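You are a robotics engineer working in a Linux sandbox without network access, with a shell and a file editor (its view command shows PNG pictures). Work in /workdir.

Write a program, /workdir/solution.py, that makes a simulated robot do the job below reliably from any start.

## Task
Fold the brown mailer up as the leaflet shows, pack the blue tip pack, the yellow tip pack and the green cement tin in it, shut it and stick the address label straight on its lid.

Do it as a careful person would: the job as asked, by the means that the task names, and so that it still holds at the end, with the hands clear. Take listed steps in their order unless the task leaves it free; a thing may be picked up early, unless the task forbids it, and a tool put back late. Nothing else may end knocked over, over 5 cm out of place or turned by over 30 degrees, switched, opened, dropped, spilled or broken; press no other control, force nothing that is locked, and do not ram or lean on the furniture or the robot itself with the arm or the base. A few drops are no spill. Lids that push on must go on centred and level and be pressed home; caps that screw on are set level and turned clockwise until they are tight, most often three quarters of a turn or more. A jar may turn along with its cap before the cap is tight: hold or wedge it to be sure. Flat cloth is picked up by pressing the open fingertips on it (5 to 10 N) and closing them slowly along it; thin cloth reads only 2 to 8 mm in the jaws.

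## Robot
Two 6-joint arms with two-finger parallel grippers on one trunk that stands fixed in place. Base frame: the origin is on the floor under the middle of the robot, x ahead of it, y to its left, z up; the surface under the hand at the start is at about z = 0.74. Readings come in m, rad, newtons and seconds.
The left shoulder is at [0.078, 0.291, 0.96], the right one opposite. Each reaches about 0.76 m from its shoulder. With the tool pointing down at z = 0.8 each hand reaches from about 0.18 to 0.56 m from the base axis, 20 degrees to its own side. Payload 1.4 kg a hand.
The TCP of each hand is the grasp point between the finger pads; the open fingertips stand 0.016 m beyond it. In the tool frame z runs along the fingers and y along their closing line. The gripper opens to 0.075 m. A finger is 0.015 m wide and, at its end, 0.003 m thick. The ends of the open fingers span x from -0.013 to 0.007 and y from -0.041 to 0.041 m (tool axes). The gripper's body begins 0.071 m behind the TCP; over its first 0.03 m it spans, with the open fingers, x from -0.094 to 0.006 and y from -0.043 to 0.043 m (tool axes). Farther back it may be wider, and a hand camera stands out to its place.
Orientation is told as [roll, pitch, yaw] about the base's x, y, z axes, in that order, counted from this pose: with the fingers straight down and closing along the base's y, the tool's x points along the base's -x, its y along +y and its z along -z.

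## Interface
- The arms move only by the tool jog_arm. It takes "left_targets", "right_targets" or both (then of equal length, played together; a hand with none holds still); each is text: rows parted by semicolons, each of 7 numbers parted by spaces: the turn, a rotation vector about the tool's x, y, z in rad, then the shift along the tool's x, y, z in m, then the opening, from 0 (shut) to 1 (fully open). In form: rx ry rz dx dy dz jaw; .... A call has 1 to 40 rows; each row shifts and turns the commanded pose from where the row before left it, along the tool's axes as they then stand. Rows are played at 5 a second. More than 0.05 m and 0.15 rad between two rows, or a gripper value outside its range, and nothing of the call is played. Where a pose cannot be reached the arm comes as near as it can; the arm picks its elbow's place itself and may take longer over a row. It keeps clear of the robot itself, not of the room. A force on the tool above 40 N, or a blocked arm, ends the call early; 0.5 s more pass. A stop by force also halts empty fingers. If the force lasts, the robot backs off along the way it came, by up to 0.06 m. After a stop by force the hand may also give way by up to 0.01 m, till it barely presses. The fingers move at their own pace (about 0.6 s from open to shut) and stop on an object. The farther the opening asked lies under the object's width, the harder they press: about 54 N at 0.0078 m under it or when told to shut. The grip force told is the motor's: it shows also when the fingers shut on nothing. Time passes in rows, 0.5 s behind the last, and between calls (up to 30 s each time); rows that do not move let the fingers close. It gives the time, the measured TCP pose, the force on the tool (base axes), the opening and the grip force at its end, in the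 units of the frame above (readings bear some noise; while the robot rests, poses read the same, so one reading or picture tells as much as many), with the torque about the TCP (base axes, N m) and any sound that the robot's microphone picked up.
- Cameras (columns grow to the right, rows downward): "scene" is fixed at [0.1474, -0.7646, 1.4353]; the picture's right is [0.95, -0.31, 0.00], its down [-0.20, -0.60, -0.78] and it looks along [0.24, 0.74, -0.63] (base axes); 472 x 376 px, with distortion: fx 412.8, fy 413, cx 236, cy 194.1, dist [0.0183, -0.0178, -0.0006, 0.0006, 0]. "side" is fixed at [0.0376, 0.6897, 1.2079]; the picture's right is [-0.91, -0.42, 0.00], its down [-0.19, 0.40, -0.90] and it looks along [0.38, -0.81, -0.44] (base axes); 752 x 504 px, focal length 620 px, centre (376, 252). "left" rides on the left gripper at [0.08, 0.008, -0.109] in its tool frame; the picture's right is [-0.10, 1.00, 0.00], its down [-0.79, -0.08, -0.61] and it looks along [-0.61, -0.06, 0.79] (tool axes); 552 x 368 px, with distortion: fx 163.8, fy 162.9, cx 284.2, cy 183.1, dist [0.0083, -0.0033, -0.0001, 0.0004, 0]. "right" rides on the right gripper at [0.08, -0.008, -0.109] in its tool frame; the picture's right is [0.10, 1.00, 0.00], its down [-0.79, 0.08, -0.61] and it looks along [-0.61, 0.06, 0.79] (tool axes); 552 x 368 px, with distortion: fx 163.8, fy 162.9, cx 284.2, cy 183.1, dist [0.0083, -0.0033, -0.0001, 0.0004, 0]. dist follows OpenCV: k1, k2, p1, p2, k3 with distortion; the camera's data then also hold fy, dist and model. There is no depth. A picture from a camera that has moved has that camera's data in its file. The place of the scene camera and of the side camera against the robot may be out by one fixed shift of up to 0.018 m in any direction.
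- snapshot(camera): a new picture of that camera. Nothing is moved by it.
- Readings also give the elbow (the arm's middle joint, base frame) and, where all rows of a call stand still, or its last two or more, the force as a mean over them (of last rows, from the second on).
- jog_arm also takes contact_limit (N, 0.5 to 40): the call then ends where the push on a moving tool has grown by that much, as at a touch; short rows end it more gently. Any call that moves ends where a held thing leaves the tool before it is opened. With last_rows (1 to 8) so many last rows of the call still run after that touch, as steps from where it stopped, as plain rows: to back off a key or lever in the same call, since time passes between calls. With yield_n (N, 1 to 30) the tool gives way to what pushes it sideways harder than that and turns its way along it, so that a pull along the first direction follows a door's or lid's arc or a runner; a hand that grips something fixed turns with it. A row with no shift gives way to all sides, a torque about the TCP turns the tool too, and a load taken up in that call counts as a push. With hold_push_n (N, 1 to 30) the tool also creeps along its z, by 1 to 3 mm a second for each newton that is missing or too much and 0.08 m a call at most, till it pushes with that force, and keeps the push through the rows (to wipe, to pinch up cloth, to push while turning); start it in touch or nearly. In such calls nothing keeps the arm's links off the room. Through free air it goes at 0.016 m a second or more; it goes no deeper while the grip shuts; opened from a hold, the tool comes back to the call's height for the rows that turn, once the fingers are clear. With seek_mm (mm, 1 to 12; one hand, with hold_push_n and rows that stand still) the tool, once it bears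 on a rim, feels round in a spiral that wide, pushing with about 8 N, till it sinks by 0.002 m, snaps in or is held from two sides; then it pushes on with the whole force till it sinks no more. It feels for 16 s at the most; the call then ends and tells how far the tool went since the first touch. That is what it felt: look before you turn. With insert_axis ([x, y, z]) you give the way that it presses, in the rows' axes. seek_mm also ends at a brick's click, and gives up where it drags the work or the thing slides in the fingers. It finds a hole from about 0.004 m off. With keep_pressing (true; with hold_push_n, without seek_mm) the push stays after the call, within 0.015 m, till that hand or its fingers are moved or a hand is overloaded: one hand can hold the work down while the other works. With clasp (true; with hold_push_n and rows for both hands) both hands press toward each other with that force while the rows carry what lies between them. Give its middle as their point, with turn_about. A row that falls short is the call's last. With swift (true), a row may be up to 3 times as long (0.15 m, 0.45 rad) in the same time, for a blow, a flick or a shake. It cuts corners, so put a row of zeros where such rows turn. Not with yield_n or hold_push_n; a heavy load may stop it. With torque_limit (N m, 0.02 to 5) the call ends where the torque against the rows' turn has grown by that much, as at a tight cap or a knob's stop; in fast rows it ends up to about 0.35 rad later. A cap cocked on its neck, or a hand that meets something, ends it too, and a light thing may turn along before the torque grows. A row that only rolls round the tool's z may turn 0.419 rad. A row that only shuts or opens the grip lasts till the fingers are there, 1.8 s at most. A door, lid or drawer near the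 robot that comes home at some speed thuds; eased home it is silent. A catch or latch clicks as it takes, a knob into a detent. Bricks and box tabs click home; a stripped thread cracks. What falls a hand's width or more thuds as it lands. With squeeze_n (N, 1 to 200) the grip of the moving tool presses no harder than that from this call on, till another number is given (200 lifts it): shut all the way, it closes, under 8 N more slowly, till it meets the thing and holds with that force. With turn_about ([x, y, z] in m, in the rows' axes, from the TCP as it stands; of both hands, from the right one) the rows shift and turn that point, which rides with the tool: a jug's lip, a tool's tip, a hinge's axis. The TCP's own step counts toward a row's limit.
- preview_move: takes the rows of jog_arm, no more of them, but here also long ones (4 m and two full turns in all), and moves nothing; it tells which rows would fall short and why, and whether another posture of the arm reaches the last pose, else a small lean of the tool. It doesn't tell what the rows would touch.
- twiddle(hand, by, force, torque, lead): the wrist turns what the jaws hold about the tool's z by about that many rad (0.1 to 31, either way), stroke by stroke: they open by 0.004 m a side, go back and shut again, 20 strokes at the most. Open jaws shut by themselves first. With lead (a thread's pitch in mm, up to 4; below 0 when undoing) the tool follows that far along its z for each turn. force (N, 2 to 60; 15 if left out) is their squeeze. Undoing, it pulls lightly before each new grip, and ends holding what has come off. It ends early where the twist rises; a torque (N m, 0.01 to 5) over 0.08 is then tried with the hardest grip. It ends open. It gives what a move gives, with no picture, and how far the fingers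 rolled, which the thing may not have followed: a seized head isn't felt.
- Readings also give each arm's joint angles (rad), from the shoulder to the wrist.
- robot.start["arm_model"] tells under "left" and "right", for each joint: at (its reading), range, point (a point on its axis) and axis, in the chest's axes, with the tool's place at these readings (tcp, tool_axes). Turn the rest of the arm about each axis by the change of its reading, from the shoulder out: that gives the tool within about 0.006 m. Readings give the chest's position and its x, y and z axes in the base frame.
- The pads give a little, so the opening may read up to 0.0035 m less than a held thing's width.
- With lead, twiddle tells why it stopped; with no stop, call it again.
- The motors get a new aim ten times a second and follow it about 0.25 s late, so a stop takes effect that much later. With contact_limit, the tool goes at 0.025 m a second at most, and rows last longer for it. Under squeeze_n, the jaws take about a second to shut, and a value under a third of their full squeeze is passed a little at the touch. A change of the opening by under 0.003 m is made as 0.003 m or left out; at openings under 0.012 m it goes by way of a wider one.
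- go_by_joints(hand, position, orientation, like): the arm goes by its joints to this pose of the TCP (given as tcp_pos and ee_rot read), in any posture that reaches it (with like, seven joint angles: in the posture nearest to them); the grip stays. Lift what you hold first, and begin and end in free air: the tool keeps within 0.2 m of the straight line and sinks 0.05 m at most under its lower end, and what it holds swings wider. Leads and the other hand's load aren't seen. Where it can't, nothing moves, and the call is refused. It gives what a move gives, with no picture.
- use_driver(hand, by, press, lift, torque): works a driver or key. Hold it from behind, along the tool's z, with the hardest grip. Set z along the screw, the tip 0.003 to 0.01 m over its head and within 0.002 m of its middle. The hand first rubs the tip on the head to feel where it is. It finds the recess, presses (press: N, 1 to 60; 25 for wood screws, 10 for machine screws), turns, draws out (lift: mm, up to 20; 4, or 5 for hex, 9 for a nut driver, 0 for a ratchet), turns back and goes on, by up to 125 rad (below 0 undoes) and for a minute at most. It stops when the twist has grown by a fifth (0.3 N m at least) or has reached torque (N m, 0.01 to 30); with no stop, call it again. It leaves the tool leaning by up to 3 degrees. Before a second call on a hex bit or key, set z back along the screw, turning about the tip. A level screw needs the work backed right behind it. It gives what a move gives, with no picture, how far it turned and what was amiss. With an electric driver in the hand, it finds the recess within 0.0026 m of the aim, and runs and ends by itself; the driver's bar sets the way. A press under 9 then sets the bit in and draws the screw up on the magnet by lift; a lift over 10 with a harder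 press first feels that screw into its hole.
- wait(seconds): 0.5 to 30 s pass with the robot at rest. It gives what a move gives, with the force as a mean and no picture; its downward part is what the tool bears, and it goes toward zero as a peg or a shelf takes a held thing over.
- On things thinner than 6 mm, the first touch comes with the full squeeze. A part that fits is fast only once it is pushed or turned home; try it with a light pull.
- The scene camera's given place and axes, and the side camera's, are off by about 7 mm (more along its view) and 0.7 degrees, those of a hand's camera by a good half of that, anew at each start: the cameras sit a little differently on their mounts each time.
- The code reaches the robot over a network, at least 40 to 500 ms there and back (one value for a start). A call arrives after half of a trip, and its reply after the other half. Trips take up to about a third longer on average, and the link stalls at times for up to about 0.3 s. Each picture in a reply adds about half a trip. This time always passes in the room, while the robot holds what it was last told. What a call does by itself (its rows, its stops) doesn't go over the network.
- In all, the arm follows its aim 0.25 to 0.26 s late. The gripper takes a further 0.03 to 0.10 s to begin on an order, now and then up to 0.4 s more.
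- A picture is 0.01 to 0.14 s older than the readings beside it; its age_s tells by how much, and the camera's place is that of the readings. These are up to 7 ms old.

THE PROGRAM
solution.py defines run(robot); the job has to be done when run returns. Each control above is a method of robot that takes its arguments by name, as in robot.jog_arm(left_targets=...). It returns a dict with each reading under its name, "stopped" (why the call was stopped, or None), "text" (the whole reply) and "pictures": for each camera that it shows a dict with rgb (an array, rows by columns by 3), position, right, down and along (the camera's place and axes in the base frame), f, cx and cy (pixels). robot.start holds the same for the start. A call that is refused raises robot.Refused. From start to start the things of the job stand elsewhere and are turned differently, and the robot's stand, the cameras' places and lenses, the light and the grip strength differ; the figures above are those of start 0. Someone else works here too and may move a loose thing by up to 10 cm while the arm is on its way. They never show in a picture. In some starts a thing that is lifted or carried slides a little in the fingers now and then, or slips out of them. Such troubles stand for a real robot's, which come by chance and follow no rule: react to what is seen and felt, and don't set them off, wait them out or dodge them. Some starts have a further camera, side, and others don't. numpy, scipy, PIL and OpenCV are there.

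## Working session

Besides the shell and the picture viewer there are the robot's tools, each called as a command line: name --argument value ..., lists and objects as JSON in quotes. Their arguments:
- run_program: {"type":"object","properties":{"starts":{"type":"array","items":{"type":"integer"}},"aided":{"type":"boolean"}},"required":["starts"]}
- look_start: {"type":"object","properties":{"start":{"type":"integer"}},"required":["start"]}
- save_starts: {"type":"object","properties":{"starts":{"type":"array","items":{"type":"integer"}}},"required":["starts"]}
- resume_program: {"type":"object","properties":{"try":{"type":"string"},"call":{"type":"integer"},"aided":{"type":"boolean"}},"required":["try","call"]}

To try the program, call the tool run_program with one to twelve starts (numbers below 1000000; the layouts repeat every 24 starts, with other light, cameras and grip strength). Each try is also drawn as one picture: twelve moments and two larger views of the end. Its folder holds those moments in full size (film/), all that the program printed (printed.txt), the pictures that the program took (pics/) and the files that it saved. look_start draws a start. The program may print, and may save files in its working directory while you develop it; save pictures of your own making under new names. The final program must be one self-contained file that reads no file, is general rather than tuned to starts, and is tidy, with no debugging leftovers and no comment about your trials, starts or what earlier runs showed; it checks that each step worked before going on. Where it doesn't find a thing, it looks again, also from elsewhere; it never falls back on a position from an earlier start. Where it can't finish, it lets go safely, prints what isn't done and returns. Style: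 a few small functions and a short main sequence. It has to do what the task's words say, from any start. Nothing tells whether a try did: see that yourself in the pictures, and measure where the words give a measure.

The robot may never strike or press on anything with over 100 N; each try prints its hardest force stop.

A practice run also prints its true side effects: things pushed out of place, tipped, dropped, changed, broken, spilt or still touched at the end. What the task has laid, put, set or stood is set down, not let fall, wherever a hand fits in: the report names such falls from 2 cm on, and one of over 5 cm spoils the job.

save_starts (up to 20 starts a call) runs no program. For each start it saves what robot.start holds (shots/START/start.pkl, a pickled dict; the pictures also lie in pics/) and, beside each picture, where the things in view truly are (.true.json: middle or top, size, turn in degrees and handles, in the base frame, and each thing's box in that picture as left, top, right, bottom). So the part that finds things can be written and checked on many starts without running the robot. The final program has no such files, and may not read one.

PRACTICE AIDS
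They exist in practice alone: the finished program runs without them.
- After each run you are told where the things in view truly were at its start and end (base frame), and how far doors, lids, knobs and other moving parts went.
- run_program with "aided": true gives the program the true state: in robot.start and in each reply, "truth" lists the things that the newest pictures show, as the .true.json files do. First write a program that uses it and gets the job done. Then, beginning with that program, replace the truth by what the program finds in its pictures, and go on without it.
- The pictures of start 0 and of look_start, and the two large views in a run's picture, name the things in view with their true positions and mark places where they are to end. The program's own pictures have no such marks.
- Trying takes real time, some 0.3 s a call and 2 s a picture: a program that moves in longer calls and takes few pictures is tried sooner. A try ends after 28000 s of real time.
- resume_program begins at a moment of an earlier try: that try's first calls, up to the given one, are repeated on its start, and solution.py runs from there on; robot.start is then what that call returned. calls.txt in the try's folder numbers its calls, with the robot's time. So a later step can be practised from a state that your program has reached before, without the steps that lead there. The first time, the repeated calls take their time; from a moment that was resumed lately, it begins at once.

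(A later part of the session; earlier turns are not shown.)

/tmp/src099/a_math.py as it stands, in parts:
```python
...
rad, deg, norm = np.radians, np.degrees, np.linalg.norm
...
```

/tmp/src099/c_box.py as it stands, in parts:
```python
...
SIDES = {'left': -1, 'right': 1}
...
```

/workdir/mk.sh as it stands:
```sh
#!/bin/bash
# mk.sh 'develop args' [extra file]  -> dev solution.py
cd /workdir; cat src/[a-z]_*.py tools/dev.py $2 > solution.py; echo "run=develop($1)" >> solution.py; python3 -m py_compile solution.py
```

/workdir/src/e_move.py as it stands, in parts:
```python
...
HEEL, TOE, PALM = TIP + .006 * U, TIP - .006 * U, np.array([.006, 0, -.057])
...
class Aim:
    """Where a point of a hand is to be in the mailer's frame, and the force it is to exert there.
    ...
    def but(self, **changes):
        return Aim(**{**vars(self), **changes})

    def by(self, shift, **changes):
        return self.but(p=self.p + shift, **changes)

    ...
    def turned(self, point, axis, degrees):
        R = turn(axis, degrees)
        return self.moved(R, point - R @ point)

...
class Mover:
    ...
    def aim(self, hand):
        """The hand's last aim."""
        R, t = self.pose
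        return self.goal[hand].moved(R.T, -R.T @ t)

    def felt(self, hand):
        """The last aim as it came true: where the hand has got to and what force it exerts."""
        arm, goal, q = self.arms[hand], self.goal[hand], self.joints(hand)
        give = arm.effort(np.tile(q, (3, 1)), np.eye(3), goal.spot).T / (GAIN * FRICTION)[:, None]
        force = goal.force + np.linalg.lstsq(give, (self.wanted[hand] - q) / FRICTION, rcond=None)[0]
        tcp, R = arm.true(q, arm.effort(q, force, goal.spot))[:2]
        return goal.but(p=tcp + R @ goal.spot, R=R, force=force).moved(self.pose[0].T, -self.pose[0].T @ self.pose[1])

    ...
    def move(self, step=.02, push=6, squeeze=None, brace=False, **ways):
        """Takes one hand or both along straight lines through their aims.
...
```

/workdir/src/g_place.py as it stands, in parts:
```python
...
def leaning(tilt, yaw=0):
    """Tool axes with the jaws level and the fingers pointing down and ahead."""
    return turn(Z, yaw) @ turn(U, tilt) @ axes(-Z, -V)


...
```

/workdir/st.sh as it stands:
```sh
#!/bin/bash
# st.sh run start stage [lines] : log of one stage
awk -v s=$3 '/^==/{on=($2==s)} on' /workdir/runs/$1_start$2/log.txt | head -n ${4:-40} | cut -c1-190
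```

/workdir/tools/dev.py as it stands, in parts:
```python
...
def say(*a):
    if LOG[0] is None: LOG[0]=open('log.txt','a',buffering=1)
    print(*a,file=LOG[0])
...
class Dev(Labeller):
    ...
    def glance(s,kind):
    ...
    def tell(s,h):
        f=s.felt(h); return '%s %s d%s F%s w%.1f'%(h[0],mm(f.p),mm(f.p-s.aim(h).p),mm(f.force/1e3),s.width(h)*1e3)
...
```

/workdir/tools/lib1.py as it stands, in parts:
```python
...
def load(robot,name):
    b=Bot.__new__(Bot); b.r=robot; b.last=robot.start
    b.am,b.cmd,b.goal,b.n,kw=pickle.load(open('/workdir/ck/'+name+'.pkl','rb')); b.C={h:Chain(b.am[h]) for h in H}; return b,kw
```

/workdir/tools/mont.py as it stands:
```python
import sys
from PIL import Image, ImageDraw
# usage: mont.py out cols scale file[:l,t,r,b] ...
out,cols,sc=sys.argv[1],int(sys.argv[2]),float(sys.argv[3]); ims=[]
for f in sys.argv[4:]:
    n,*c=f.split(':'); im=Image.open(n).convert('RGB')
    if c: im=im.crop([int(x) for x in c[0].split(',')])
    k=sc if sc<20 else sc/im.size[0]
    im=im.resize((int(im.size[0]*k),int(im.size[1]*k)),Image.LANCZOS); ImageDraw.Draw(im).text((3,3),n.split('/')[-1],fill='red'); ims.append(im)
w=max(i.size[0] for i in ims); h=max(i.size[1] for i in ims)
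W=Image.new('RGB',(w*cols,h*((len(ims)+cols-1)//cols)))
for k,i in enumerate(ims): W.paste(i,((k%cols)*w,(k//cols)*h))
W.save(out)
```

resume_program --try "104_start31" --call 359 --aided true

```text
start 31: the program ran to its end; ended at 564 s after 21 calls; force stops 0; side effects: parcel left front ear is still touched; parcel left back ear is still touched; parcel right inner is still touched; parcel right roll is still touched; picture: runs/108_start31/film.png
truly, at the start (base frame, m): brown mailer middle [0.448, -0.046, 0.741], turned -83.0 degrees; blue tip pack middle [0.739, 0.276, 0.749], turned 151.0 degrees; brown mailer inside top [0.452, -0.046, 0.743], turned -83.0 degrees; yellow tip pack middle [0.545, 0.288, 0.749], turned -36.0 degrees; green cement tin middle [0.619, 0.181, 0.748], turned 79.0 degrees; address label middle [0.617, -0.38, 0.815], turned -65.0 degrees; brown mailer right front ear middle [0.373, -0.177, 0.741], turned to -0.0 degrees (shut 90.0, open 0.0); brown mailer front wall middle [0.356, -0.058, 0.741], turned to -0.0 degrees (shut 90.0, open 0.0); brown mailer right outer wall middle [0.466, -0.18, 0.741], turned to -0.0 degrees (shut 90.0, open 0.0); brown mailer right wall top middle [0.471, -0.22, 0.741], turned to 0.0 degrees (shut 90.0, open 0.0); brown mailer left front ear middle [0.342, 0.061, 0.741], turned to -0.0 degrees (shut 90.0, open 0.0); brown mailer right inner wall middle [0.476, -0.259, 0.741], turned to 0.0 degrees (shut 90.0, open 0.0); brown mailer right back ear middle [0.555, -0.154, 0.741], turned to 0.0 degrees (shut 90.0, open 0.0); brown mailer left outer wall middle [0.431, 0.087, 0.741], turned to -0.0 degrees (shut 90.0, open 0.0); brown mailer back wall middle [0.54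, -0.034, 0.741], turned to -0.0 degrees (shut 90.0, open 0.0); brown mailer left wall top middle [0.425, 0.127, 0.741], turned to 0.0 degrees (shut 90.0, open 0.0)
truly, at the end (base frame, m): brown mailer middle [0.417, -0.009, 0.741], turned -87.0 degrees; blue tip pack middle [0.739, 0.276, 0.749], turned 151.0 degrees; brown mailer inside top [0.421, -0.008, 0.743], turned -87.0 degrees; yellow tip pack middle [0.545, 0.288, 0.749], turned -36.0 degrees; green cement tin middle [0.619, 0.181, 0.748], turned 79.0 degrees; address label middle [0.617, -0.38, 0.815], turned -65.0 degrees; brown mailer right outer wall middle [0.422, -0.107, 0.778], turned to 90.1 degrees (shut 90.0, open 0.0); brown mailer right inner wall middle [0.422, -0.1, 0.781], turned to 113.3 degrees (shut 90.0, open 0.0); brown mailer right front ear middle [0.386, -0.105, 0.78], turned to 89.7 degrees (shut 90.0, open 0.0); brown mailer right back ear middle [0.459, -0.101, 0.78], turned to 89.7 degrees (shut 90.0, open 0.0); brown mailer right wall top middle [0.422, -0.103, 0.816], turned to 66.6 degrees (shut 90.0, open 0.0); brown mailer left back ear middle [0.449, 0.096, 0.78], turned to 72.3 degrees (shut 90.0, open 0.0); brown mailer left front ear middle [0.373, 0.092, 0.78], turned to 71.1 degrees (shut 90.0, open 0.0); brown mailer left outer wall middle [0.41, 0.121, 0.76], turned to 29.7 degrees (shut 90.0, open 0.0); brown mailer left wall top middle [0.408, 0.156, 0.78], turned to 1.3 degrees (shut 90.0, open 0.0); brown mailer left lid wing middle [0.485, 0.11, 0.868], turned to 0.1 degrees (shut 90.0, open 0.0)
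truly, parts that move: brown mailer right front ear turns from 90 (shut) to 0 (open) degrees: -0 at the start, -0 to 90 on the way, 89.7 at the end; brown mailer front wall turns from 90 (shut) to 0 (open) degrees: -0 at the start, -0 to -0 on the way, -0 at the end; brown mailer right outer wall turns from 90 (shut) to 0 (open) degrees: -0 at the start, -0 to 90.4 on the way, 90.1 at the end; brown mailer right wall top turns from 90 (shut) to 0 (open) degrees: 0 at the start, 0 to 66.6 on the way, 66.6 at the end; brown mailer left front ear turns from 90 (shut) to 0 (open) degrees: -0 at the start, -0 to 78.5 on the way, 71.1 at the end; brown mailer right inner wall turns from 90 (shut) to 0 (open) degrees: 0 at the start, 0 to 123.9 on the way, 113.3 at the end; brown mailer right back ear turns from 90 (shut) to 0 (open) degrees: 0 at the start, 0 to 90 on the way, 89.7 at the end; brown mailer left outer wall turns from 90 (shut) to 0 (open) degrees: -0 at the start, -0 to 29.7 on the way, 29.7 at the end
```

```bash
cd /workdir && cut -c1-200 runs/108_start31/log.txt; ls runs/108_start31/peek | tr '\n' ' '; python3 tools/mont.py v/m.png 4 1 $(ls runs/108_start31/peek/*.png | sed -n '1p;2p;5p;11p')
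```

```text
  start r [93 -6 38] d[6 1 5] F[-1 1 -3] w8.3 lean 1.2 [-0. -0.  3.] 54 | [413 -7 742] -89 tilt0 ri124 ro90 rfe90 rt56 lbe77 rbe90 lfe78 lo30
  on r [95 -37 73] d[2 -3 -4] F[0 0 -8] w11.5 lean 0.2 [-2. -1.  8.] 5 | [417 -8 741] -87 tilt0 ro90 ri121 rfe90 rbe90 rt56 lbe76 lfe76 lo30
  leant r [90 -37 73] d[-4 -3 -4] F[2 0 -13] w20.2 lean 4.2 [-3. -4. 15.] 2 | [417 -9 741] -87 tilt0 ro90 ri120 rfe90 rbe90 rt56 lbe76 lfe76 lo30
  25 r [91 -38 72] d[-2 -4 -5] F[2 0 -22] w20.2 lean 4.5 [ 1.  1. 21.] 1 | [417 -9 741] -87 tilt0 ro90 ri119 rfe90 rbe90 rt57 lbe76 lfe76 lo30
  36 r [92 -40 67] d[-1 -6 -10] F[2 0 -31] w20.2 lean 4.9 [ 1.  1. 29.] 2 | [417 -9 741] -87 tilt0 ro90 ri116 rfe90 rbe90 rt61 lbe75 lfe76 lo30
  leant r [90 -36 72] d[-4 -2 -5] F[2 0 -13] w20.2 lean 6.7 [-2. -1. 15.] 2 | [417 -9 741] -87 tilt0 ro90 ri117 rfe90 rbe90 rt62 lbe75 lfe75 lo30
  25 r [90 -38 71] d[-4 -4 -6] F[2 0 -21] w20.2 lean 6.8 [ 2.  1. 20.] 2 | [417 -9 741] -87 tilt0 ro90 ri117 rfe90 rbe90 rt62 lbe74 lfe75 lo30
  36 r [91 -39 67] d[-2 -5 -10] F[2 0 -30] w20.2 lean 7.3 [ 2.  2. 27.] 2 | [417 -9 741] -87 tilt0 ro90 ri116 rfe90 rbe90 rt63 lbe74 lfe75 lo30
  leant r [89 -37 71] d[-5 -3 -6] F[2 0 -12] w20.9 lean 9.0 [-3. -3. 12.] 4 | [417 -9 741] -87 tilt0 ro90 ri117 rfe90 rbe90 rt63 lbe73 lfe73 lo30
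  25 r [88 -37 71] d[-5 -3 -6] F[2 1 -21] w20.9 lean 9.0 [ 0.  0. 21.] 5 | [417 -9 741] -87 tilt0 ro90 ri116 rfe90 rbe90 rt64 lbe73 lfe72 lo30
  36 r [90 -40 66] d[-3 -6 -11] F[2 0 -30] w20.9 lean 9.2 [ 2.  2. 28.] 4 | [417 -9 741] -87 tilt0 ro90 ri113 rfe90 rbe90 rt66 lbe72 lfe71 lo30
STOP 380
360_x.png 362_x.png 364_x.png 366_x.png 368_x.png 370_x.png 372_x.png 374_x.png 376_x.png 378_x.png 380_x.png 
```

View /workdir/v/m.png

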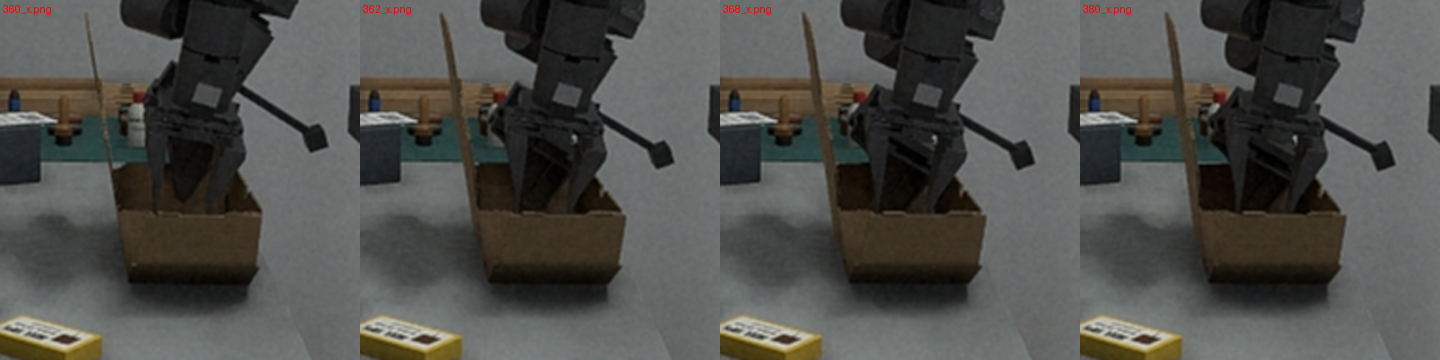

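```bash
cd /workdir && cat > exp/x.py <<'EOF'

def show(b,hand,tag):
    f=b.felt(hand); z=f.R[:,2]; g=b.glance('x').split(); say(' ',tag,b.tell(hand),'lean %.1f tilt %.1f'%tuple(deg(np.arcsin(z[:2]))),np.round(b.last[hand+'_wrist_force']),round(b.last[hand+'_finger_force']),*sorted(x for x in g if x[:2] in(hand[0]+'t',hand[0]+'i',hand[0]+'o') or 'tilt' in x and x!='tilt0'),g[1:5])
def latch(b,hand='right'):
    b.fine=(); b.peek=1; s=SIDES[hand]
    home=Aim([b.felt(hand).p[0], -.034, .077], leaning(32), .012, point=PALM)
    P=lambda F,jaw,inw=0,ahead=0,lean=0:home.turned(home.p,-s*V,lean).but(force=-F*Z-s*U*inw+V*ahead,jaw=jaw)
    b.move(**{hand: [b.aim(hand).but(jaw=.012), home.by(Z * .008), home.by(Z * .003), P(12,.012,1)]}, step=.005, push=5); show(b,hand,'on')
    for a in (20,.04,1),(28,.04,1),(36,.04,1),(36,.04,4),(36,.04,7),(38,.04,7,5),(38,.04,10,8),(38,.06,10,8),(38,.03,10,8),(20,.03,3,0),(20,0,2,0),(38,.03,7,5,10):
        b.move(**{hand:[P(*a)]*3},push=3); show(b,hand,a)
        if b.clicks: break
    raise Done
EOF
./mk.sh "source='104',view=359,todo='latch(b)'" exp/x.py; sed -n 40,138p src/b_arm.py
```

```text
    def __init__(self, model, chest, error):
        self.side = np.sign(model['point'][0][1])
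        self.foot = np.array([*model['point'][0][:2], model['point'][1][2]]) + chest
        self.low, self.high = np.array(model['range'])[JOINTS].T
        self.error, self.load = error, np.zeros((0, 4))

    def chain(self, q):
        """TCP, tool axes, joint points and joint axes of the nominal arm."""
        q = np.moveaxis(np.asarray(q), -1, 0)[..., None]
        out = U * np.cos(q[0]) - V * self.side * np.sin(q[0])
        across = np.cross(Z, out)
        way = lambda angle: out * np.sin(angle) + Z * np.cos(angle)
        pitch = q[1] + q[2] + q[3]
        shoulder = self.foot + SHOULDER * out
        elbow = shoulder + UPPER * way(q[1])
        knuckle = elbow + FORE * way(q[1] + q[2] - CRANK)
        wrist = knuckle + DROP * way(pitch)
        swing = way(pitch - np.pi / 2)
        z = way(pitch) * np.sin(q[4]) - across * self.side * np.cos(q[4])
        x = -swing * np.cos(q[5]) + np.cross(z, swing) * self.side * np.sin(q[5])
        R = np.stack([x, np.cross(z, x), z], -1)
        points = np.stack([self.foot + 0 * out, shoulder, elbow, knuckle, wrist, wrist], -2)
        spins = np.stack([0 * out - Z * self.side, across, across, across, swing * self.side, -z * self.side], -2)
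        return wrist - R @ WRIST, R, points, spins

    def joints(self, tcp, R):
        """Nominal joint angles for a pose; out of reach, the elbow's angle is below its range."""
        wrist = tcp + R @ WRIST - self.foot
        out = unit(wrist * [1, 1, 0])
        z = R[..., 2]
        pitch = np.arctan2(-dot(z, out), -z[..., 2]) + np.pi
        r = dot(wrist, out) - SHOULDER - DROP * np.sin(pitch)
        h = wrist[..., 2] - DROP * np.cos(pitch)
        c = (r * r + h * h - UPPER ** 2 - FORE ** 2) / (2 * UPPER * FORE)
        bend = np.arccos(np.clip(c, -1, 1))
        q1 = np.arctan2(r, h) - np.arctan2(FORE * np.sin(bend), UPPER + FORE * np.cos(bend))
        swing = -out * np.cos(pitch)[..., None] + Z * np.sin(pitch)[..., None]
        return np.stack([-self.side * np.arctan2(out[..., 1], out[..., 0]), q1,
                         bend + CRANK - np.maximum(c - 1, 0), pitch - q1 - bend - CRANK,
                         np.arccos(np.clip(-self.side * dot(z, np.cross(Z, out)), -1, 1)),
                         np.arctan2(self.side * dot(R[..., 0], np.cross(z, swing)), -dot(R[..., 0], swing))], -1)

    def slack(self, q):
        """How far the joints are from their ends and from a stretched elbow."""
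        return np.minimum(np.minimum(q - self.low, self.high - q).min(-1), q[..., 2] - CRANK - .33)

    def effort(self, q, force, point=TIP):
        """Joint torques that put a force on the work at a point of the tool."""
        tcp, R, points, spins = self.chain(q)
        return dot(np.cross(spins, (tcp + apply(R, point))[..., None, :] - points), np.asarray(force)[..., None, :])

    def sag(self, q, effort=0):
        """How far the links stand from their readings, by offsets and under load."""
        tcp, R, points, spins = self.chain(q)
        middles = np.stack([points[..., 1:3, :].mean(-2), points[..., 2:4, :].mean(-2), points[..., 4, :],
                            tcp + R @ [-.03, 0, -.09]], -2)
        borne = np.array([[12, 10, 8, 8], [12, 10, 8, 8], [0, 10, 8, 8], [0, 0, 8, 8], [0, 0, 0, 8], [0, 0, 0, 8]])
        load = dot(np.cross(borne @ middles - borne.sum(1)[:, None] * points, -Z), spins) - effort
        return self.error[:6] + SAG * load + np.tanh(load / .1) * [0, 0, 0, .0024, 0, 0]

    def true(self, q, effort=0):
        """The chain as it truly stands at these readings."""
        tcp, R, points, spins = self.chain(q + self.sag(q, effort))
        B = exp(self.error[9:12])
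        place = lambda p: (p - self.foot) @ B.T + self.foot + self.error[6:9]
        return place(tcp), B @ R, place(points), spins @ B.T

    def readings(self, tcp, R, force=np.zeros(3), point=TIP):
        """Readings at which the tool truly has this pose, and the torques for the force."""
        B = exp(self.error[9:12])
        q = self.joints((tcp - self.foot - self.error[6:9]) @ B + self.foot, B.T @ R)
        effort = self.effort(q, force, point)
        return q - self.sag(q, effort), effort

    def balls(self, q, jaw):
        """Spheres that fill hand and arm: centres and radii."""
        tcp, R, points, spins = self.true(q)
        hand = HAND[:, :3] + SPREAD[:, None] * V * np.asarray(jaw)[..., None, None]
        shoulder, elbow, knuckle, wrist = (points[..., k, :] for k in (1, 2, 3, 4))
        swing, down = spins[..., 4, :] * self.side, unit(wrist - knuckle)
        crook = elbow + np.cross(unit(knuckle - elbow), .045 * spins[..., 2, :]) - .018 * self.side * spins[..., 2, :]
        arm = [wrist - .072 * swing, wrist - .035 * swing, wrist + .035 * swing, wrist + .07 * swing + .022 * down,
               wrist + .07 * swing - .015 * down, knuckle + .015 * down]
        arm += [crook + (knuckle - crook) * k for k in np.linspace(.12, .84, 6)]
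        arm += [shoulder + (elbow - shoulder) * k for k in np.linspace(.25, 1, 4)]
        hand, load = (tcp[..., None, :] + p @ np.swapaxes(R, -1, -2) for p in (hand, self.load[:, :3]))
        return np.concatenate([hand, np.stack(arm, -2), load], -2), np.r_[HAND[:, 3], LINKS, self.load[:, 3]]


def bearable(effort):
    """The share of these joint torques that can be asked for before an arm counts as blocked."""
    return 1 / np.maximum(abs(effort / GAIN / LAG).max(-1), 1)


def gap_between(a, b):
    """Least distance between two sets of spheres."""
    d = dot(a[0], a[0])[..., :, None] + dot(b[0], b[0])[..., None, :] - 2 * a[0] @ np.swapaxes(b[0], -1, -2)
    return (np.sqrt(np.maximum(d, 0)) - a[1][:, None] - b[1]).min((-1, -2))
```

resume_program --try "104_start31" --call 359 --aided true

```text
start 31: the program ran to its end; ended at 571 s after 29 calls; force stops 0; side effects: parcel left front ear is still touched; parcel left back ear is still touched; parcel right inner is still touched; parcel right roll is still touched; picture: runs/109_start31/film.png
truly, at the start (base frame, m): brown mailer middle [0.448, -0.046, 0.741], turned -83.0 degrees; blue tip pack middle [0.739, 0.276, 0.749], turned 151.0 degrees; brown mailer inside top [0.452, -0.046, 0.743], turned -83.0 degrees; yellow tip pack middle [0.545, 0.288, 0.749], turned -36.0 degrees; green cement tin middle [0.619, 0.181, 0.748], turned 79.0 degrees; address label middle [0.617, -0.38, 0.815], turned -65.0 degrees; brown mailer right front ear middle [0.373, -0.177, 0.741], turned to -0.0 degrees (shut 90.0, open 0.0); brown mailer front wall middle [0.356, -0.058, 0.741], turned to -0.0 degrees (shut 90.0, open 0.0); brown mailer right outer wall middle [0.466, -0.18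, 0.741], turned to -0.0 degrees (shut 90.0, open 0.0); brown mailer right wall top middle [0.471, -0.22, 0.741], turned to 0.0 degrees (shut 90.0, open 0.0); brown mailer left front ear middle [0.342, 0.061, 0.741], turned to -0.0 degrees (shut 90.0, open 0.0); brown mailer right inner wall middle [0.476, -0.259, 0.741], turned to 0.0 degrees (shut 90.0, open 0.0); brown mailer right back ear middle [0.555, -0.154, 0.741], turned to 0.0 degrees (shut 90.0, open 0.0); brown mailer left outer wall middle [0.431, 0.087, 0.741], turned to -0.0 degrees (shut 90.0, open 0.0); brown mailer back wall middle [0.54, -0.034, 0.741], turned to -0.0 degrees (shut 90.0, open 0.0); brown mailer left wall top middle [0.425, 0.127, 0.741], turned to 0.0 degrees (shut 90.0, open 0.0)
truly, at the end (base frame, m): brown mailer middle [0.417, -0.008, 0.741], turned -87.0 degrees; blue tip pack middle [0.739, 0.276, 0.749], turned 151.0 degrees; brown mailer inside top [0.421, -0.008, 0.743], turned -87.0 degrees; yellow tip pack middle [0.545, 0.288, 0.749], turned -36.0 degrees; green cement tin middle [0.619, 0.181, 0.748], turned 79.0 degrees; address label middle [0.617, -0.38, 0.815], turned -65.0 degrees; brown mailer right inner wall middle [0.421, -0.092, 0.781], turned to 91.4 degrees (shut 90.0, open 0.0); brown mailer right outer wall middle [0.422, -0.106, 0.778], turned to 90.7 degrees (shut 90.0, open 0.0); brown mailer right front ear middle [0.385, -0.103, 0.78], turned to 93.5 degrees (shut 90.0, open 0.0); brown mailer right back ear middle [0.458, -0.1, 0.78], turned to 93.4 degrees (shut 90.0, open 0.0); brown mailer right wall top middle [0.421, -0.102, 0.815], turned to 75.9 degrees (shut 90.0, open 0.0); brown mailer left back ear middle [0.45, 0.097, 0.78], turned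 to 69.3 degrees (shut 90.0, open 0.0); brown mailer left front ear middle [0.374, 0.093, 0.78], turned to 70.1 degrees (shut 90.0, open 0.0); brown mailer left outer wall middle [0.411, 0.122, 0.759], turned to 27.8 degrees (shut 90.0, open 0.0); brown mailer left wall top middle [0.409, 0.158, 0.777], turned to 1.3 degrees (shut 90.0, open 0.0); brown mailer left lid wing middle [0.486, 0.109, 0.868], turned to 0.1 degrees (shut 90.0, open 0.0)
truly, parts that move: brown mailer right front ear turns from 90 (shut) to 0 (open) degrees: -0 at the start, -0 to 93.5 on the way, 93.5 at the end; brown mailer front wall turns from 90 (shut) to 0 (open) degrees: -0 at the start, -0 to -0 on the way, -0 at the end; brown mailer right outer wall turns from 90 (shut) to 0 (open) degrees: -0 at the start, -0 to 90.7 on the way, 90.7 at the end; brown mailer right wall top turns from 90 (shut) to 0 (open) degrees: 0 at the start, 0 to 75.9 on the way, 75.9 at the end; brown mailer left front ear turns from 90 (shut) to 0 (open) degrees: -0 at the start, -0 to 78.4 on the way, 70.1 at the end; brown mailer right inner wall turns from 90 (shut) to 0 (open) degrees: 0 at the start, 0 to 123.9 on the way, 91.4 at the end; brown mailer right back ear turns from 90 (shut) to 0 (open) degrees: 0 at the start, 0 to 93.4 on the way, 93.4 at the end; brown mailer left outer wall turns from 90 (shut) to 0 (open) degrees: -0 at the start, -0 to 29.9 on the way, 27.8 at the end
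```

```bash
cd /workdir && cut -c1-200 runs/109_start31/log.txt
```

```text
  on r [93 -38 74] d[0 -4 -3] F[0 0 -11] w11.5 lean -0.3 tilt 31.3 [ 4.  2. 10.] 4 ri121 ro90 rt56 ['[416', '-8', '741]', '-87']
  (20, 0.04, 1) r [84 -37 74] d[-9 -3 -3] F[2 0 -17] w39.6 lean -2.6 tilt 31.6 [ 0.  2. 16.] 0 ri101 ro89 rt55 ['[416', '-9', '741]', '-87']
  (28, 0.04, 1) r [85 -39 71] d[-8 -5 -6] F[2 0 -24] w39.2 lean -2.0 tilt 30.8 [-1.  3. 24.] 0 ri85 ro89 rt71 ['[416', '-9', '741]', '-87']
  (36, 0.04, 1) r [85 -40 68] d[-8 -6 -9] F[2 0 -30] w39.6 lean -1.8 tilt 30.3 [ 2.  4. 26.] 0 ri84 ro89 rt72 ['[416', '-9', '741]', '-87']
  (36, 0.04, 4) r [85 -40 68] d[-9 -6 -9] F[0 0 -30] w39.6 lean -2.0 tilt 30.2 [ 2. -0. 28.] 0 ri83 ro89 rt72 ['[416', '-9', '741]', '-87']
  (36, 0.04, 7) r [82 -41 67] d[-11 -7 -10] F[-3 -1 -29] w40.0 lean -2.6 tilt 30.5 [-1. -4. 30.] 0 ri82 ro89 rt73 ['[416', '-9', '741]', '-87']
  (38, 0.04, 7, 5) r [84 -39 68] d[-9 -5 -9] F[-3 4 -32] w40.0 lean -2.3 tilt 30.6 [-3. -1. 29.] 1 ri82 ro89 rt73 ['[416', '-9', '741]', '-87']
  (38, 0.04, 10, 8) r [81 -39 70] d[-12 -5 -7] F[-6 7 -32] w40.0 lean -2.7 tilt 31.2 [-5. -3. 32.] 2 ri81 ro89 rt74 ['[416', '-9', '741]', '-87']
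  (38, 0.06, 10, 8) r [76 -38 71] d[-18 -4 -6] F[-4 7 -31] w59.8 lean -4.0 tilt 31.2 [-6. -0. 30.] 0 ri60 ro88 rt74 ['[416', '-9', '741]', '-87']
  NOTE 378 stopped in row 4 (right hand): the held thing left the tool; the commanded pose is now the measured one
  anchor 380 right [1 -1 0] 0.8
  (38, 0.03, 10, 8) r [86 -37 70] d[-7 -3 -7] F[-8 6 -33] w29.2 lean -1.2 tilt 32.2 [-4. -3. 32.] 3 ri91 ro90 rt72 ['[417', '-10', '741]', '-87']
  (20, 0.03, 3, 0) r [86 -35 72] d[-7 -1 -5] F[-1 -1 -16] w28.8 lean -1.4 tilt 32.3 [ 2.  1. 15.] 1 ri91 ro90 rt72 ['[417', '-10', '741]', '-87']
  (20, 0, 2, 0) r [93 -36 72] d[0 -2 -5] F[-1 -1 -17] w8.6 lean -0.7 tilt 31.5 [ 2. -3. 17.] 53 ri111 ro90 rt69 ['[417', '-9', '741]', '-87']
  (38, 0.03, 7, 5, 10) r [81 -38 67] d[-12 -4 -10] F[-2 4 -31] w30.2 lean 5.0 tilt 31.2 [-4. -4. 30.] 3 ri92 ro91 rt76 ['[417', '-8', '741]', '-87']
STOP 388
```

```bash
cd /workdir
./st.sh 103 31 12 45; ./st.sh 101 25 12 30; python3 - <<'EOF'
import pickle,glob
for f in sorted(glob.glob('/workdir/runs/103_start31/views/*.pkl')):
    d=pickle.load(open(f,'rb'))
    if d[0]:
        print(f[-7:],d[0],[ (t['name'][13:],t.get('now')) for t in d[1].get('truth',[]) if 'now' in t and ('front' in t['name'] or 'back' in t['name'])])
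print([t for t in d[1]['truth'] if 'ear' in t['name']][:1] if d[0] else '')
EOF
```

```text
== 12 close_right call 307 t 480.1
  pair 18 0 0.16 [38 132 8 89] 0.46 [237 123 137 257] [318]
  look 310 l q0.90 n125 [411 -12] -90.2 err[1 0] -0.5 
  pinch 311 l [-97 89 24] d[-1 -2 0] F[0 0 0] w2.2 | [413 -8 742] -90 tilt0 lbe88 lo37 li21 lfe81 FR71 rbe90
  swung 313 l [-101 17 40] d[0 -2 -1] F[0 1 -6] w2.2 | [413 -8 741] -90 tilt0 lbe74 lo37 li21 lfe81 BA44 FR71 rbe90
  pair 17 0 0.58 [42 101 8 160] 0.83 [38 133 -6 137] [103]
  astray 315 r [100 60 95] d[3 0 -1] F[0 -1 1] w30.2 | [413 -8 741] -90 tilt0 lbe74 lo37 rbe90 li21 lfe81 ri22
  anchor 317 right [0 0 0] 0.9
  look 319 r q0.99 n87 [411 -10] -89.7 err[0 2] -0.0 BA44 lbe77(74)
  pinch 320 r [96 63 40] d[0 -2 -2] F[0 0 1] w2.2 | [413 -8 742] -90 tilt0 rbe88 lbe74 lo37 ro37 li21 lfe81 BA44
  swung 323 r [98 18 35] d[0 -2 -2] F[0 0 -5] w2.2 | [413 -8 741] -90 tilt0 rbe82 ro37 rfe82 lbe81 li21 lo37 ri22
  look 326 ls q0.83 n235 [409 -11] -90.6 err[-1 1] -0.9 BA86 lbe77(81)
  pair 1 0 0.84 [89 162 6 173] 0.74 [34 82 -10 235] [42]
  look 328 l q0.97 n193 [410 -12] -90.3 err[-1 0] -0.6 
  on 329 l [-101 -35 73] d[1 1 0] F[0 0 -5] w45.0 | [413 -8 741] -90 tilt0 rbe82 ro37 lfe82 rfe82 lbe81 lo37 li21
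  both 331 l [-102 24 72] d[-1 3 3] F[0 0 -13] w45.4 | [413 -8 741] -90 tilt0 rbe82 ro35 lbe81 rfe82 lfe83 lo36 li21
  look 336 rsS q0.80 n298 [410 -11] -90.2 err[0 1] -0.5 FR85 lbe77(81) lo35(35) ro34
  pair 5 0 0.61 [41 70 3 156] 0.83 [87 181 -3 174] [40]
  look 338 r q0.79 n110 [412 -11] -90.1 err[2 1] -0.4 lbe77(81)
  steady 339 l [-100 22 72] d[-1 3 3] F[0 0 -13] w45.0 | [413 -8 742] -90 tilt0 ri23 lbe81 lfe83 lo35 li21 ro35
   step 74 r [169 -10 115] d[0 -3 -1] F[0 0 0] w13.0 l [-100 22 72] d[-1 3 3] F[0 0 -13] w45.0 | [413 -8 742] -90 tilt0 ri26 lbe81 lfe83 lo35 rt3 li21 ro47
   step 89 r [137 -8 126] d[0 -1 0] F[0 0 1] w36.4 l [-101 22 72] d[-1 3 3] F[0 0 -13] w45.0 | [413 -8 742] -90 tilt0 ri32 lbe81 lfe83 lo35 rt5 li21 ro60
   step 104 r [105 -7 131] d[1 0 2] F[-1 0 -1] w59.0 l [-101 22 72] d[-1 3 3] F[0 0 -13] w45.0 | [413 -8 742] -90 tilt0 ri36 lbe81 rt6 lfe83 lo35 li21 ro71
   step 119 r [77 -7 126] d[-1 0 1] F[0 0 0] w74.9 l [-101 22 72] d[-1 3 3] F[0 0 -13] w45.0 | [413 -8 742] -90 tilt0 ri42 rt9 lbe81 lfe83 lo35 li21 ro80
   step 135 r [64 -6 120] d[-2 1 1] F[0 0 0] w74.9 l [-100 22 72] d[-1 3 3] F[0 0 -13] w45.0 | [413 -8 742] -90 tilt0 ri45 rt9 lbe81 lfe83 lo35 ro86 li21
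   step 150 r [54 -4 114] d[-3 3 5] F[0 0 0] w74.9 l [-101 22 72] d[-1 3 3] F[0 0 -13] w45.0 | [413 -8 741] -90 tilt0 ri47 rt10 lbe81 lfe83 lo35 ro90 rfe90
   step 165 r [47 -4 102] d[-3 3 5] F[-1 1 -2] w74.9 l [-101 22 72] d[-1 3 3] F[0 0 -13] w45.0 | [413 -8 741] -90 tilt0 rt13 ri58 lbe81 lfe83 ro90 rfe90 lo35 rbe90
   step 180 r [46 -4 85] d[-1 3 2] F[0 0 -2] w71.3 l [-101 22 72] d[-1 3 3] F[0 0 -13] w45.0 | [413 -8 741] -90 tilt0 rt15 ri75 ro90 lbe81 rfe90 lfe83 rbe90 lo35
   step 194 r [52 -6 67] d[4 1 -3] F[0 0 -2] w60.1 l [-101 22 72] d[-1 3 3] F[0 0 -13] w45.0 | [413 -8 741] -90 tilt0 ri99 rt15 rfe89 ro82 lbe81 rbe90 lfe83 lo35
   step 208 r [53 -7 59] d[2 0 0] F[0 1 -3] w53.6 l [-101 22 72] d[-1 3 3] F[0 0 -13] w45.0 | [413 -8 741] -90 tilt0 ri110 rt13 rfe88 ro82 lbe81 rbe90 lfe83 lo35
  NOTE 361 stopped in row 2 (right hand): the held thing left the tool; the commanded pose is now the measured one
  anchor 363 right [1 0 0] 1.2
   step 222 r [58 -3 49] d[1 4 0] F[1 0 -2] w46.1 l [-100 22 72] d[0 3 2] F[0 0 -13] w45.0 | [413 -8 741] -90 tilt0 ri122 rt11 ro88 rfe89 lbe79 rbe89 lfe81 lo31
   step 236 r [66 -5 40] d[1 2 0] F[1 0 -1] w37.1 l [-100 22 72] d[0 3 2] F[0 0 -13] w44.6 | [413 -8 741] -90 tilt0 ri133 ro90 rfe90 rt13 lbe79 rbe90 lfe80 lo31
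   step 250 r [74 -5 38] d[0 2 4] F[1 1 -4] w26.6 l [-100 22 72] d[0 3 2] F[0 0 -13] w45.0 | [413 -8 741] -89 tilt0 ri129 ro90 rfe90 rt26 lbe79 rbe90 lfe80 lo31
  follow 250 r [74 -5 38] d[0 2 4] F[1 1 -4] w26.6 | [413 -8 741] -89 tilt0 ri129 ro90 rfe90 rt26 lbe79 rbe90 lfe80 lo31
  pinch 371 r [94 -5 38] d[7 2 5] F[-1 1 -3] w8.3 | [413 -8 742] -89 tilt0 ri124 ro90 rfe90 rt55 rbe90 lbe79 lfe80 lo31
  press 374 r [96 -42 69] d[2 -8 -8] F[1 0 -32] w8.6 | [416 -9 741] -88 tilt0 ro90 ri120 rfe90 rbe90 rt59 lbe78 lfe78 lo31
  press 377 r [97 -42 68] d[3 -8 -9] F[0 0 -32] w8.6 | [416 -9 741] -88 tilt0 ro90 ri118 rfe90 rbe90 rt62 lbe76 lfe77 lo31
  press 381 r [96 -42 68] d[2 -8 -9] F[0 0 -32] w9.4 | [416 -9 741] -88 tilt0 ro90 ri116 rfe90 rbe90 rt64 lbe75 lfe77 lo31
  press 385 r [96 -42 68] d[2 -8 -9] F[0 0 -32] w9.4 | [416 -9 741] -88 tilt0 ro90 ri110 rfe90 rbe90 rt70 lbe73 lfe73 lo31
  NOTE 388 right hand out of reach, approached as far as the arm can: row 2 (row 2: the arm would meet the robot's body; short by 0.005 m and 0.017 rad) // stopped in row 
  anchor 389 left [0 0 0] 1.3
  anchor 390 right [1 0 1] 2.1
  FAILED 390 a move was cut short: stopped in row 3 (right hand): the force on the tool passed its limit at 40 N (the readings are from after the stop); the commanded pose is now the measure
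== 12 close_right call 337 t 553.6
  pair 10 0 0.48 [44 123 16 50] 0.51 [236 123 135 193] [338]
  look 340 l q0.97 n130 [395 -14] -90.3 err[0 -1] -0.2 lo32(33)
  pinch 341 l [-100 90 44] d[2 -1 21] F[1 1 -6] w6.7 | [401 2 742] -89 tilt0 lbe99 lo33 li24 lfe82 FR72 rbe91
  FAILED 342 the left hand missed its grip
  look 348 lrsS q0.93 n865 [396 -17] -89.2 err[0 0] -0.1 lbe89 ro38(38)
  look 352 lrsS q0.92 n865 [396 -17] -89.2 err[0 -1] -0.1 
  found btp 0.50 [506 193] 171 err [1 -1] -2.8
  found ytp 0.38 [237 204] 125 err [1 1] -0.3
  found gct 0.33 [607 188] 0 err [0 0] -30.9
  pair 10 0 0.49 [43 122 24 51] 0.51 [235 123 133 193] [333]
  look 363 l q0.98 n128 [396 -18] -89.4 err[0 -1] -0.4 lbe88(77)
  pinch 364 l [-101 90 23] d[0 0 0] F[0 0 1] w1.9 | [403 -14 742] -89 tilt0 lbe74 lo33 li24 lfe82 FR72 rbe91
  swung 366 l [-101 18 41] d[0 -1 0] F[1 1 -7] w1.9 | [403 -14 741] -89 tilt0 lbe74 lo33 li24 lfe82 BA44 FR72 rbe91
  pair 17 0 0.63 [42 87 9 104] 0.88 [58 123 -5 76] [101]
  look 372 rsS q0.71 n397 [396 -17] -89.1 err[0 0] -0.0 BA44 lbe81(74)
  pinch 373 r [98 64 42] d[0 -1 0] F[0 0 0] w2.2 | [403 -14 741] -89 tilt0 lbe74 rbe83 lo33 ro38 li24 lfe82
  swung 376 r [97 19 36] d[-1 -1 -1] F[0 0 -6] w1.9 | [403 -14 742] -89 tilt0 rbe82 ro38 rfe82 lbe79 li24 ri19
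  look 379 ls q0.89 n193 [396 -17] -88.9 err[0 0] 0.2 BA86 rbe82(82)
  pair 1 0 0.95 [89 146 11 107] 0.63 [35 72 -11 229] [38]
  look 381 l q0.95 n177 [397 -17] -89.1 err[1 0] -0.0 
  on 382 l [-103 -32 73] d[-1 2 0] F[0 0 -4] w45.1 | [403 -14 741] -89 tilt0 rbe82 ro38 lfe81 rfe82 lbe79 lo33 li24
  both 384 l [-99 22 70] d[1 2 1] F[0 0 -12] w45.1 | [403 -14 741] -89 tilt0 rbe82 ro38 lbe79 rfe83 lfe82 lo32 li24
  look 389 rsS q0.91 n443 [396 -16] -89.2 err[0 0] -0.1 FR91
  pair 5 0 0.56 [41 58 3 120] 0.95 [88 164 -3 106] [38]
  look 391 r q0.82 n123 [398 -16] -89.6 err[2 0] -0.6 
  steady 392 l [-99 20 70] d[0 2 1] F[0 0 -12] w45.1 | [403 -14 742] -89 tilt0 ri21 lbe79 lfe82 lo32 li24 ro38
   step 74 r [166 -8 115] d[0 -1 -3] F[1 -1 1] w14.1 l [-99 20 70] d[0 2 1] F[0 0 -12] w45.1 | [403 -14 742] -89 tilt0 ri25 lbe79 lfe82 lo32 rt3 li24 ro50
   step 90 r [136 -8 126] d[3 -1 -1] F[-1 0 -1] w36.5 l [-99 20 70] d[0 2 1] F[0 0 -12] w45.1 | [403 -14 742] -89 tilt0 ri29 lbe79 lfe82 rt5 lo32 li24 ro62
   step 105 r [100 -7 129] d[-1 0 0] F[0 0 -1] w58.9 l [-99 20 70] d[0 2 1] F[0 0 -12] w45.1 | [403 -14 742] -89 tilt0 ri34 lbe79 rt6 lfe82 lo32 li24 ro76
310.pkl left [('left back ear', 91.4), ('left front ear', 81.2), ('back wall', 0.2), ('front wall', 71.1), ('right back ear', 89.5)]
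319.pkl right [('left back ear', 73.9), ('right back ear', 89.5), ('left front ear', 81.2)]
325.pkl left [('right back ear', 81.7), ('right front ear', 81.8), ('left back ear', 81.0)]
326.pkl scene [('right back ear', 81.7), ('right front ear', 81.8), ('left back ear', 81.0)]
328.pkl left [('right back ear', 81.7), ('right front ear', 81.8), ('left front ear', 81.2), ('back wall', 86.9)]
334.pkl right [('left back ear', 80.7), ('left front ear', 82.6), ('right front ear', 82.0), ('right back ear', 81.7)]
335.pkl scene [('left back ear', 80.7), ('left front ear', 82.6), ('right front ear', 82.0), ('right back ear', 81.7)]
336.pkl side [('left back ear', 80.7), ('left front ear', 82.6), ('right front ear', 82.0), ('right back ear', 81.7)]
338.pkl right [('left back ear', 80.7), ('left front ear', 82.6), ('back wall', 87.1)]
395.pkl left [('right front ear', 89.4), ('right back ear', 89.4), ('front wall', 80.2), ('back wall', 80.0), ('left front ear', 70.5)]
396.pkl right [('right front ear', 89.4), ('right back ear', 89.4), ('front wall', 80.2), ('back wall', 80.0), ('left front ear', 70.5)]
397.pkl scene [('right front ear', 89.4), ('right back ear', 89.4), ('front wall', 80.2), ('back wall', 80.0), ('left front ear', 70.5)]
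398.pkl side [('right front ear', 89.4), ('right back ear', 89.4), ('front wall', 80.2), ('back wall', 80.0), ('left front ear', 70.5)]
399.pkl left [('right front ear', 89.4), ('right back ear', 89.4), ('front wall', 80.2), ('back wall', 79.9), ('left front ear', 70.5)]
400.pkl right [('right front ear', 89.4), ('right back ear', 89.4), ('front wall', 80.2), ('back wall', 79.9), ('left front ear', 70.5)]
401.pkl scene [('right front ear', 89.4), ('right back ear', 89.4), ('front wall', 80.2), ('back wall', 79.9), ('left front ear', 70.5)]
402.pkl side [('right front ear', 89.4), ('right back ear', 89.4), ('front wall', 80.2), ('back wall', 79.9), ('left front ear', 70.5)]
403.pkl left [('right front ear', 89.4), ('right back ear', 89.4), ('front wall', 80.2), ('back wall', 79.8), ('left front ear', 70.5)]
404.pkl right [('right front ear', 89.4), ('right back ear', 89.4), ('front wall', 80.2), ('back wall', 79.8), ('left front ear', 70.5)]
405.pkl scene [('right front ear', 89.4), ('right back ear', 89.4), ('front wall', 80.2), ('back wall', 79.8), ('left front ear', 70.5)]
406.pkl side [('right front ear', 89.4), ('right back ear', 89.4), ('front wall', 80.2), ('back wall', 79.8), ('left front ear', 70.5)]
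407.pkl left [('right front ear', 89.4), ('right back ear', 89.4), ('front wall', 80.2), ('back wall', 79.8), ('left front ear', 70.5)]
408.pkl right [('right front ear', 89.4), ('right back ear', 89.4), ('front wall', 80.2), ('back wall', 79.8), ('left front ear', 70.5)]
409.pkl scene [('right front ear', 89.4), ('right back ear', 89.4), ('front wall', 80.2), ('back wall', 79.8), ('left front ear', 70.5)]
410.pkl side [('right front ear', 89.4), ('right back ear', 89.4), ('front wall', 80.2), ('back wall', 79.8), ('left front ear', 70.5)]
411.pkl left [('right front ear', 89.4), ('right back ear', 89.4), ('front wall', 80.2), ('back wall', 79.8), ('left front ear', 70.5)]
412.pkl scene [('right front ear', 89.4), ('right back ear', 89.4), ('front wall', 80.2), ('back wall', 79.8), ('left front ear', 70.5)]
413.pkl side [('right front ear', 89.4), ('right back ear', 89.4), ('front wall', 80.2), ('back wall', 79.8), ('left front ear', 70.5)]
414.pkl left [('right front ear', 89.4), ('right back ear', 89.4), ('front wall', 80.2), ('back wall', 79.8), ('left front ear', 70.5)]
415.pkl scene [('right front ear', 89.4), ('right back ear', 89.4), ('front wall', 80.2), ('back wall', 79.8), ('left front ear', 70.5)]
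416.pkl side [('right front ear', 89.4), ('right back ear', 89.4), ('front wall', 80.2), ('back wall', 79.8), ('left front ear', 70.5)]
417.pkl left [('right front ear', 89.4), ('right back ear', 89.4), ('front wall', 80.2), ('back wall', 79.8), ('left front ear', 70.5)]
418.pkl scene [('right front ear', 89.4), ('right back ear', 89.4), ('front wall', 80.2), ('back wall', 79.8), ('left front ear', 70.5)]
419.pkl side [('right front ear', 89.4), ('right back ear', 89.4), ('front wall', 80.2), ('back wall', 79.8), ('left front ear', 70.5)]
421.pkl right [('right front ear', 89.3), ('right back ear', 89.3), ('front wall', 78.5), ('back wall', 78.5), ('left front ear', 70.5), ('left back ear', 72.3)]
422.pkl right [('right front ear', 89.3), ('right back ear', 89.3), ('front wall', 78.5), ('back wall', 78.4), ('left front ear', 70.5), ('left back ear', 72.3)]
423.pkl scene [('right front ear', 89.3), ('right back ear', 89.3), ('front wall', 78.5), ('back wall', 78.4), ('left front ear', 70.5), ('left back ear', 72.3)]
424.pkl side [('right front ear', 89.3), ('right back ear', 89.3), ('front wall', 78.5), ('back wall', 78.4), ('left front ear', 70.5), ('left back ear', 72.3)]
[{'name': 'brown mailer right front ear', 'centre': [0.394, -0.122, 0.846], 'handles': [[0.412, -0.119, 0.837]], 'moves': 'turns', 'axis': [0.24, 0.18, 0.95], 'pivot': [0.371, -0.125, 0.854], 'now': 89.3, 'shut_open': [90.0, 0.0]}]
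```

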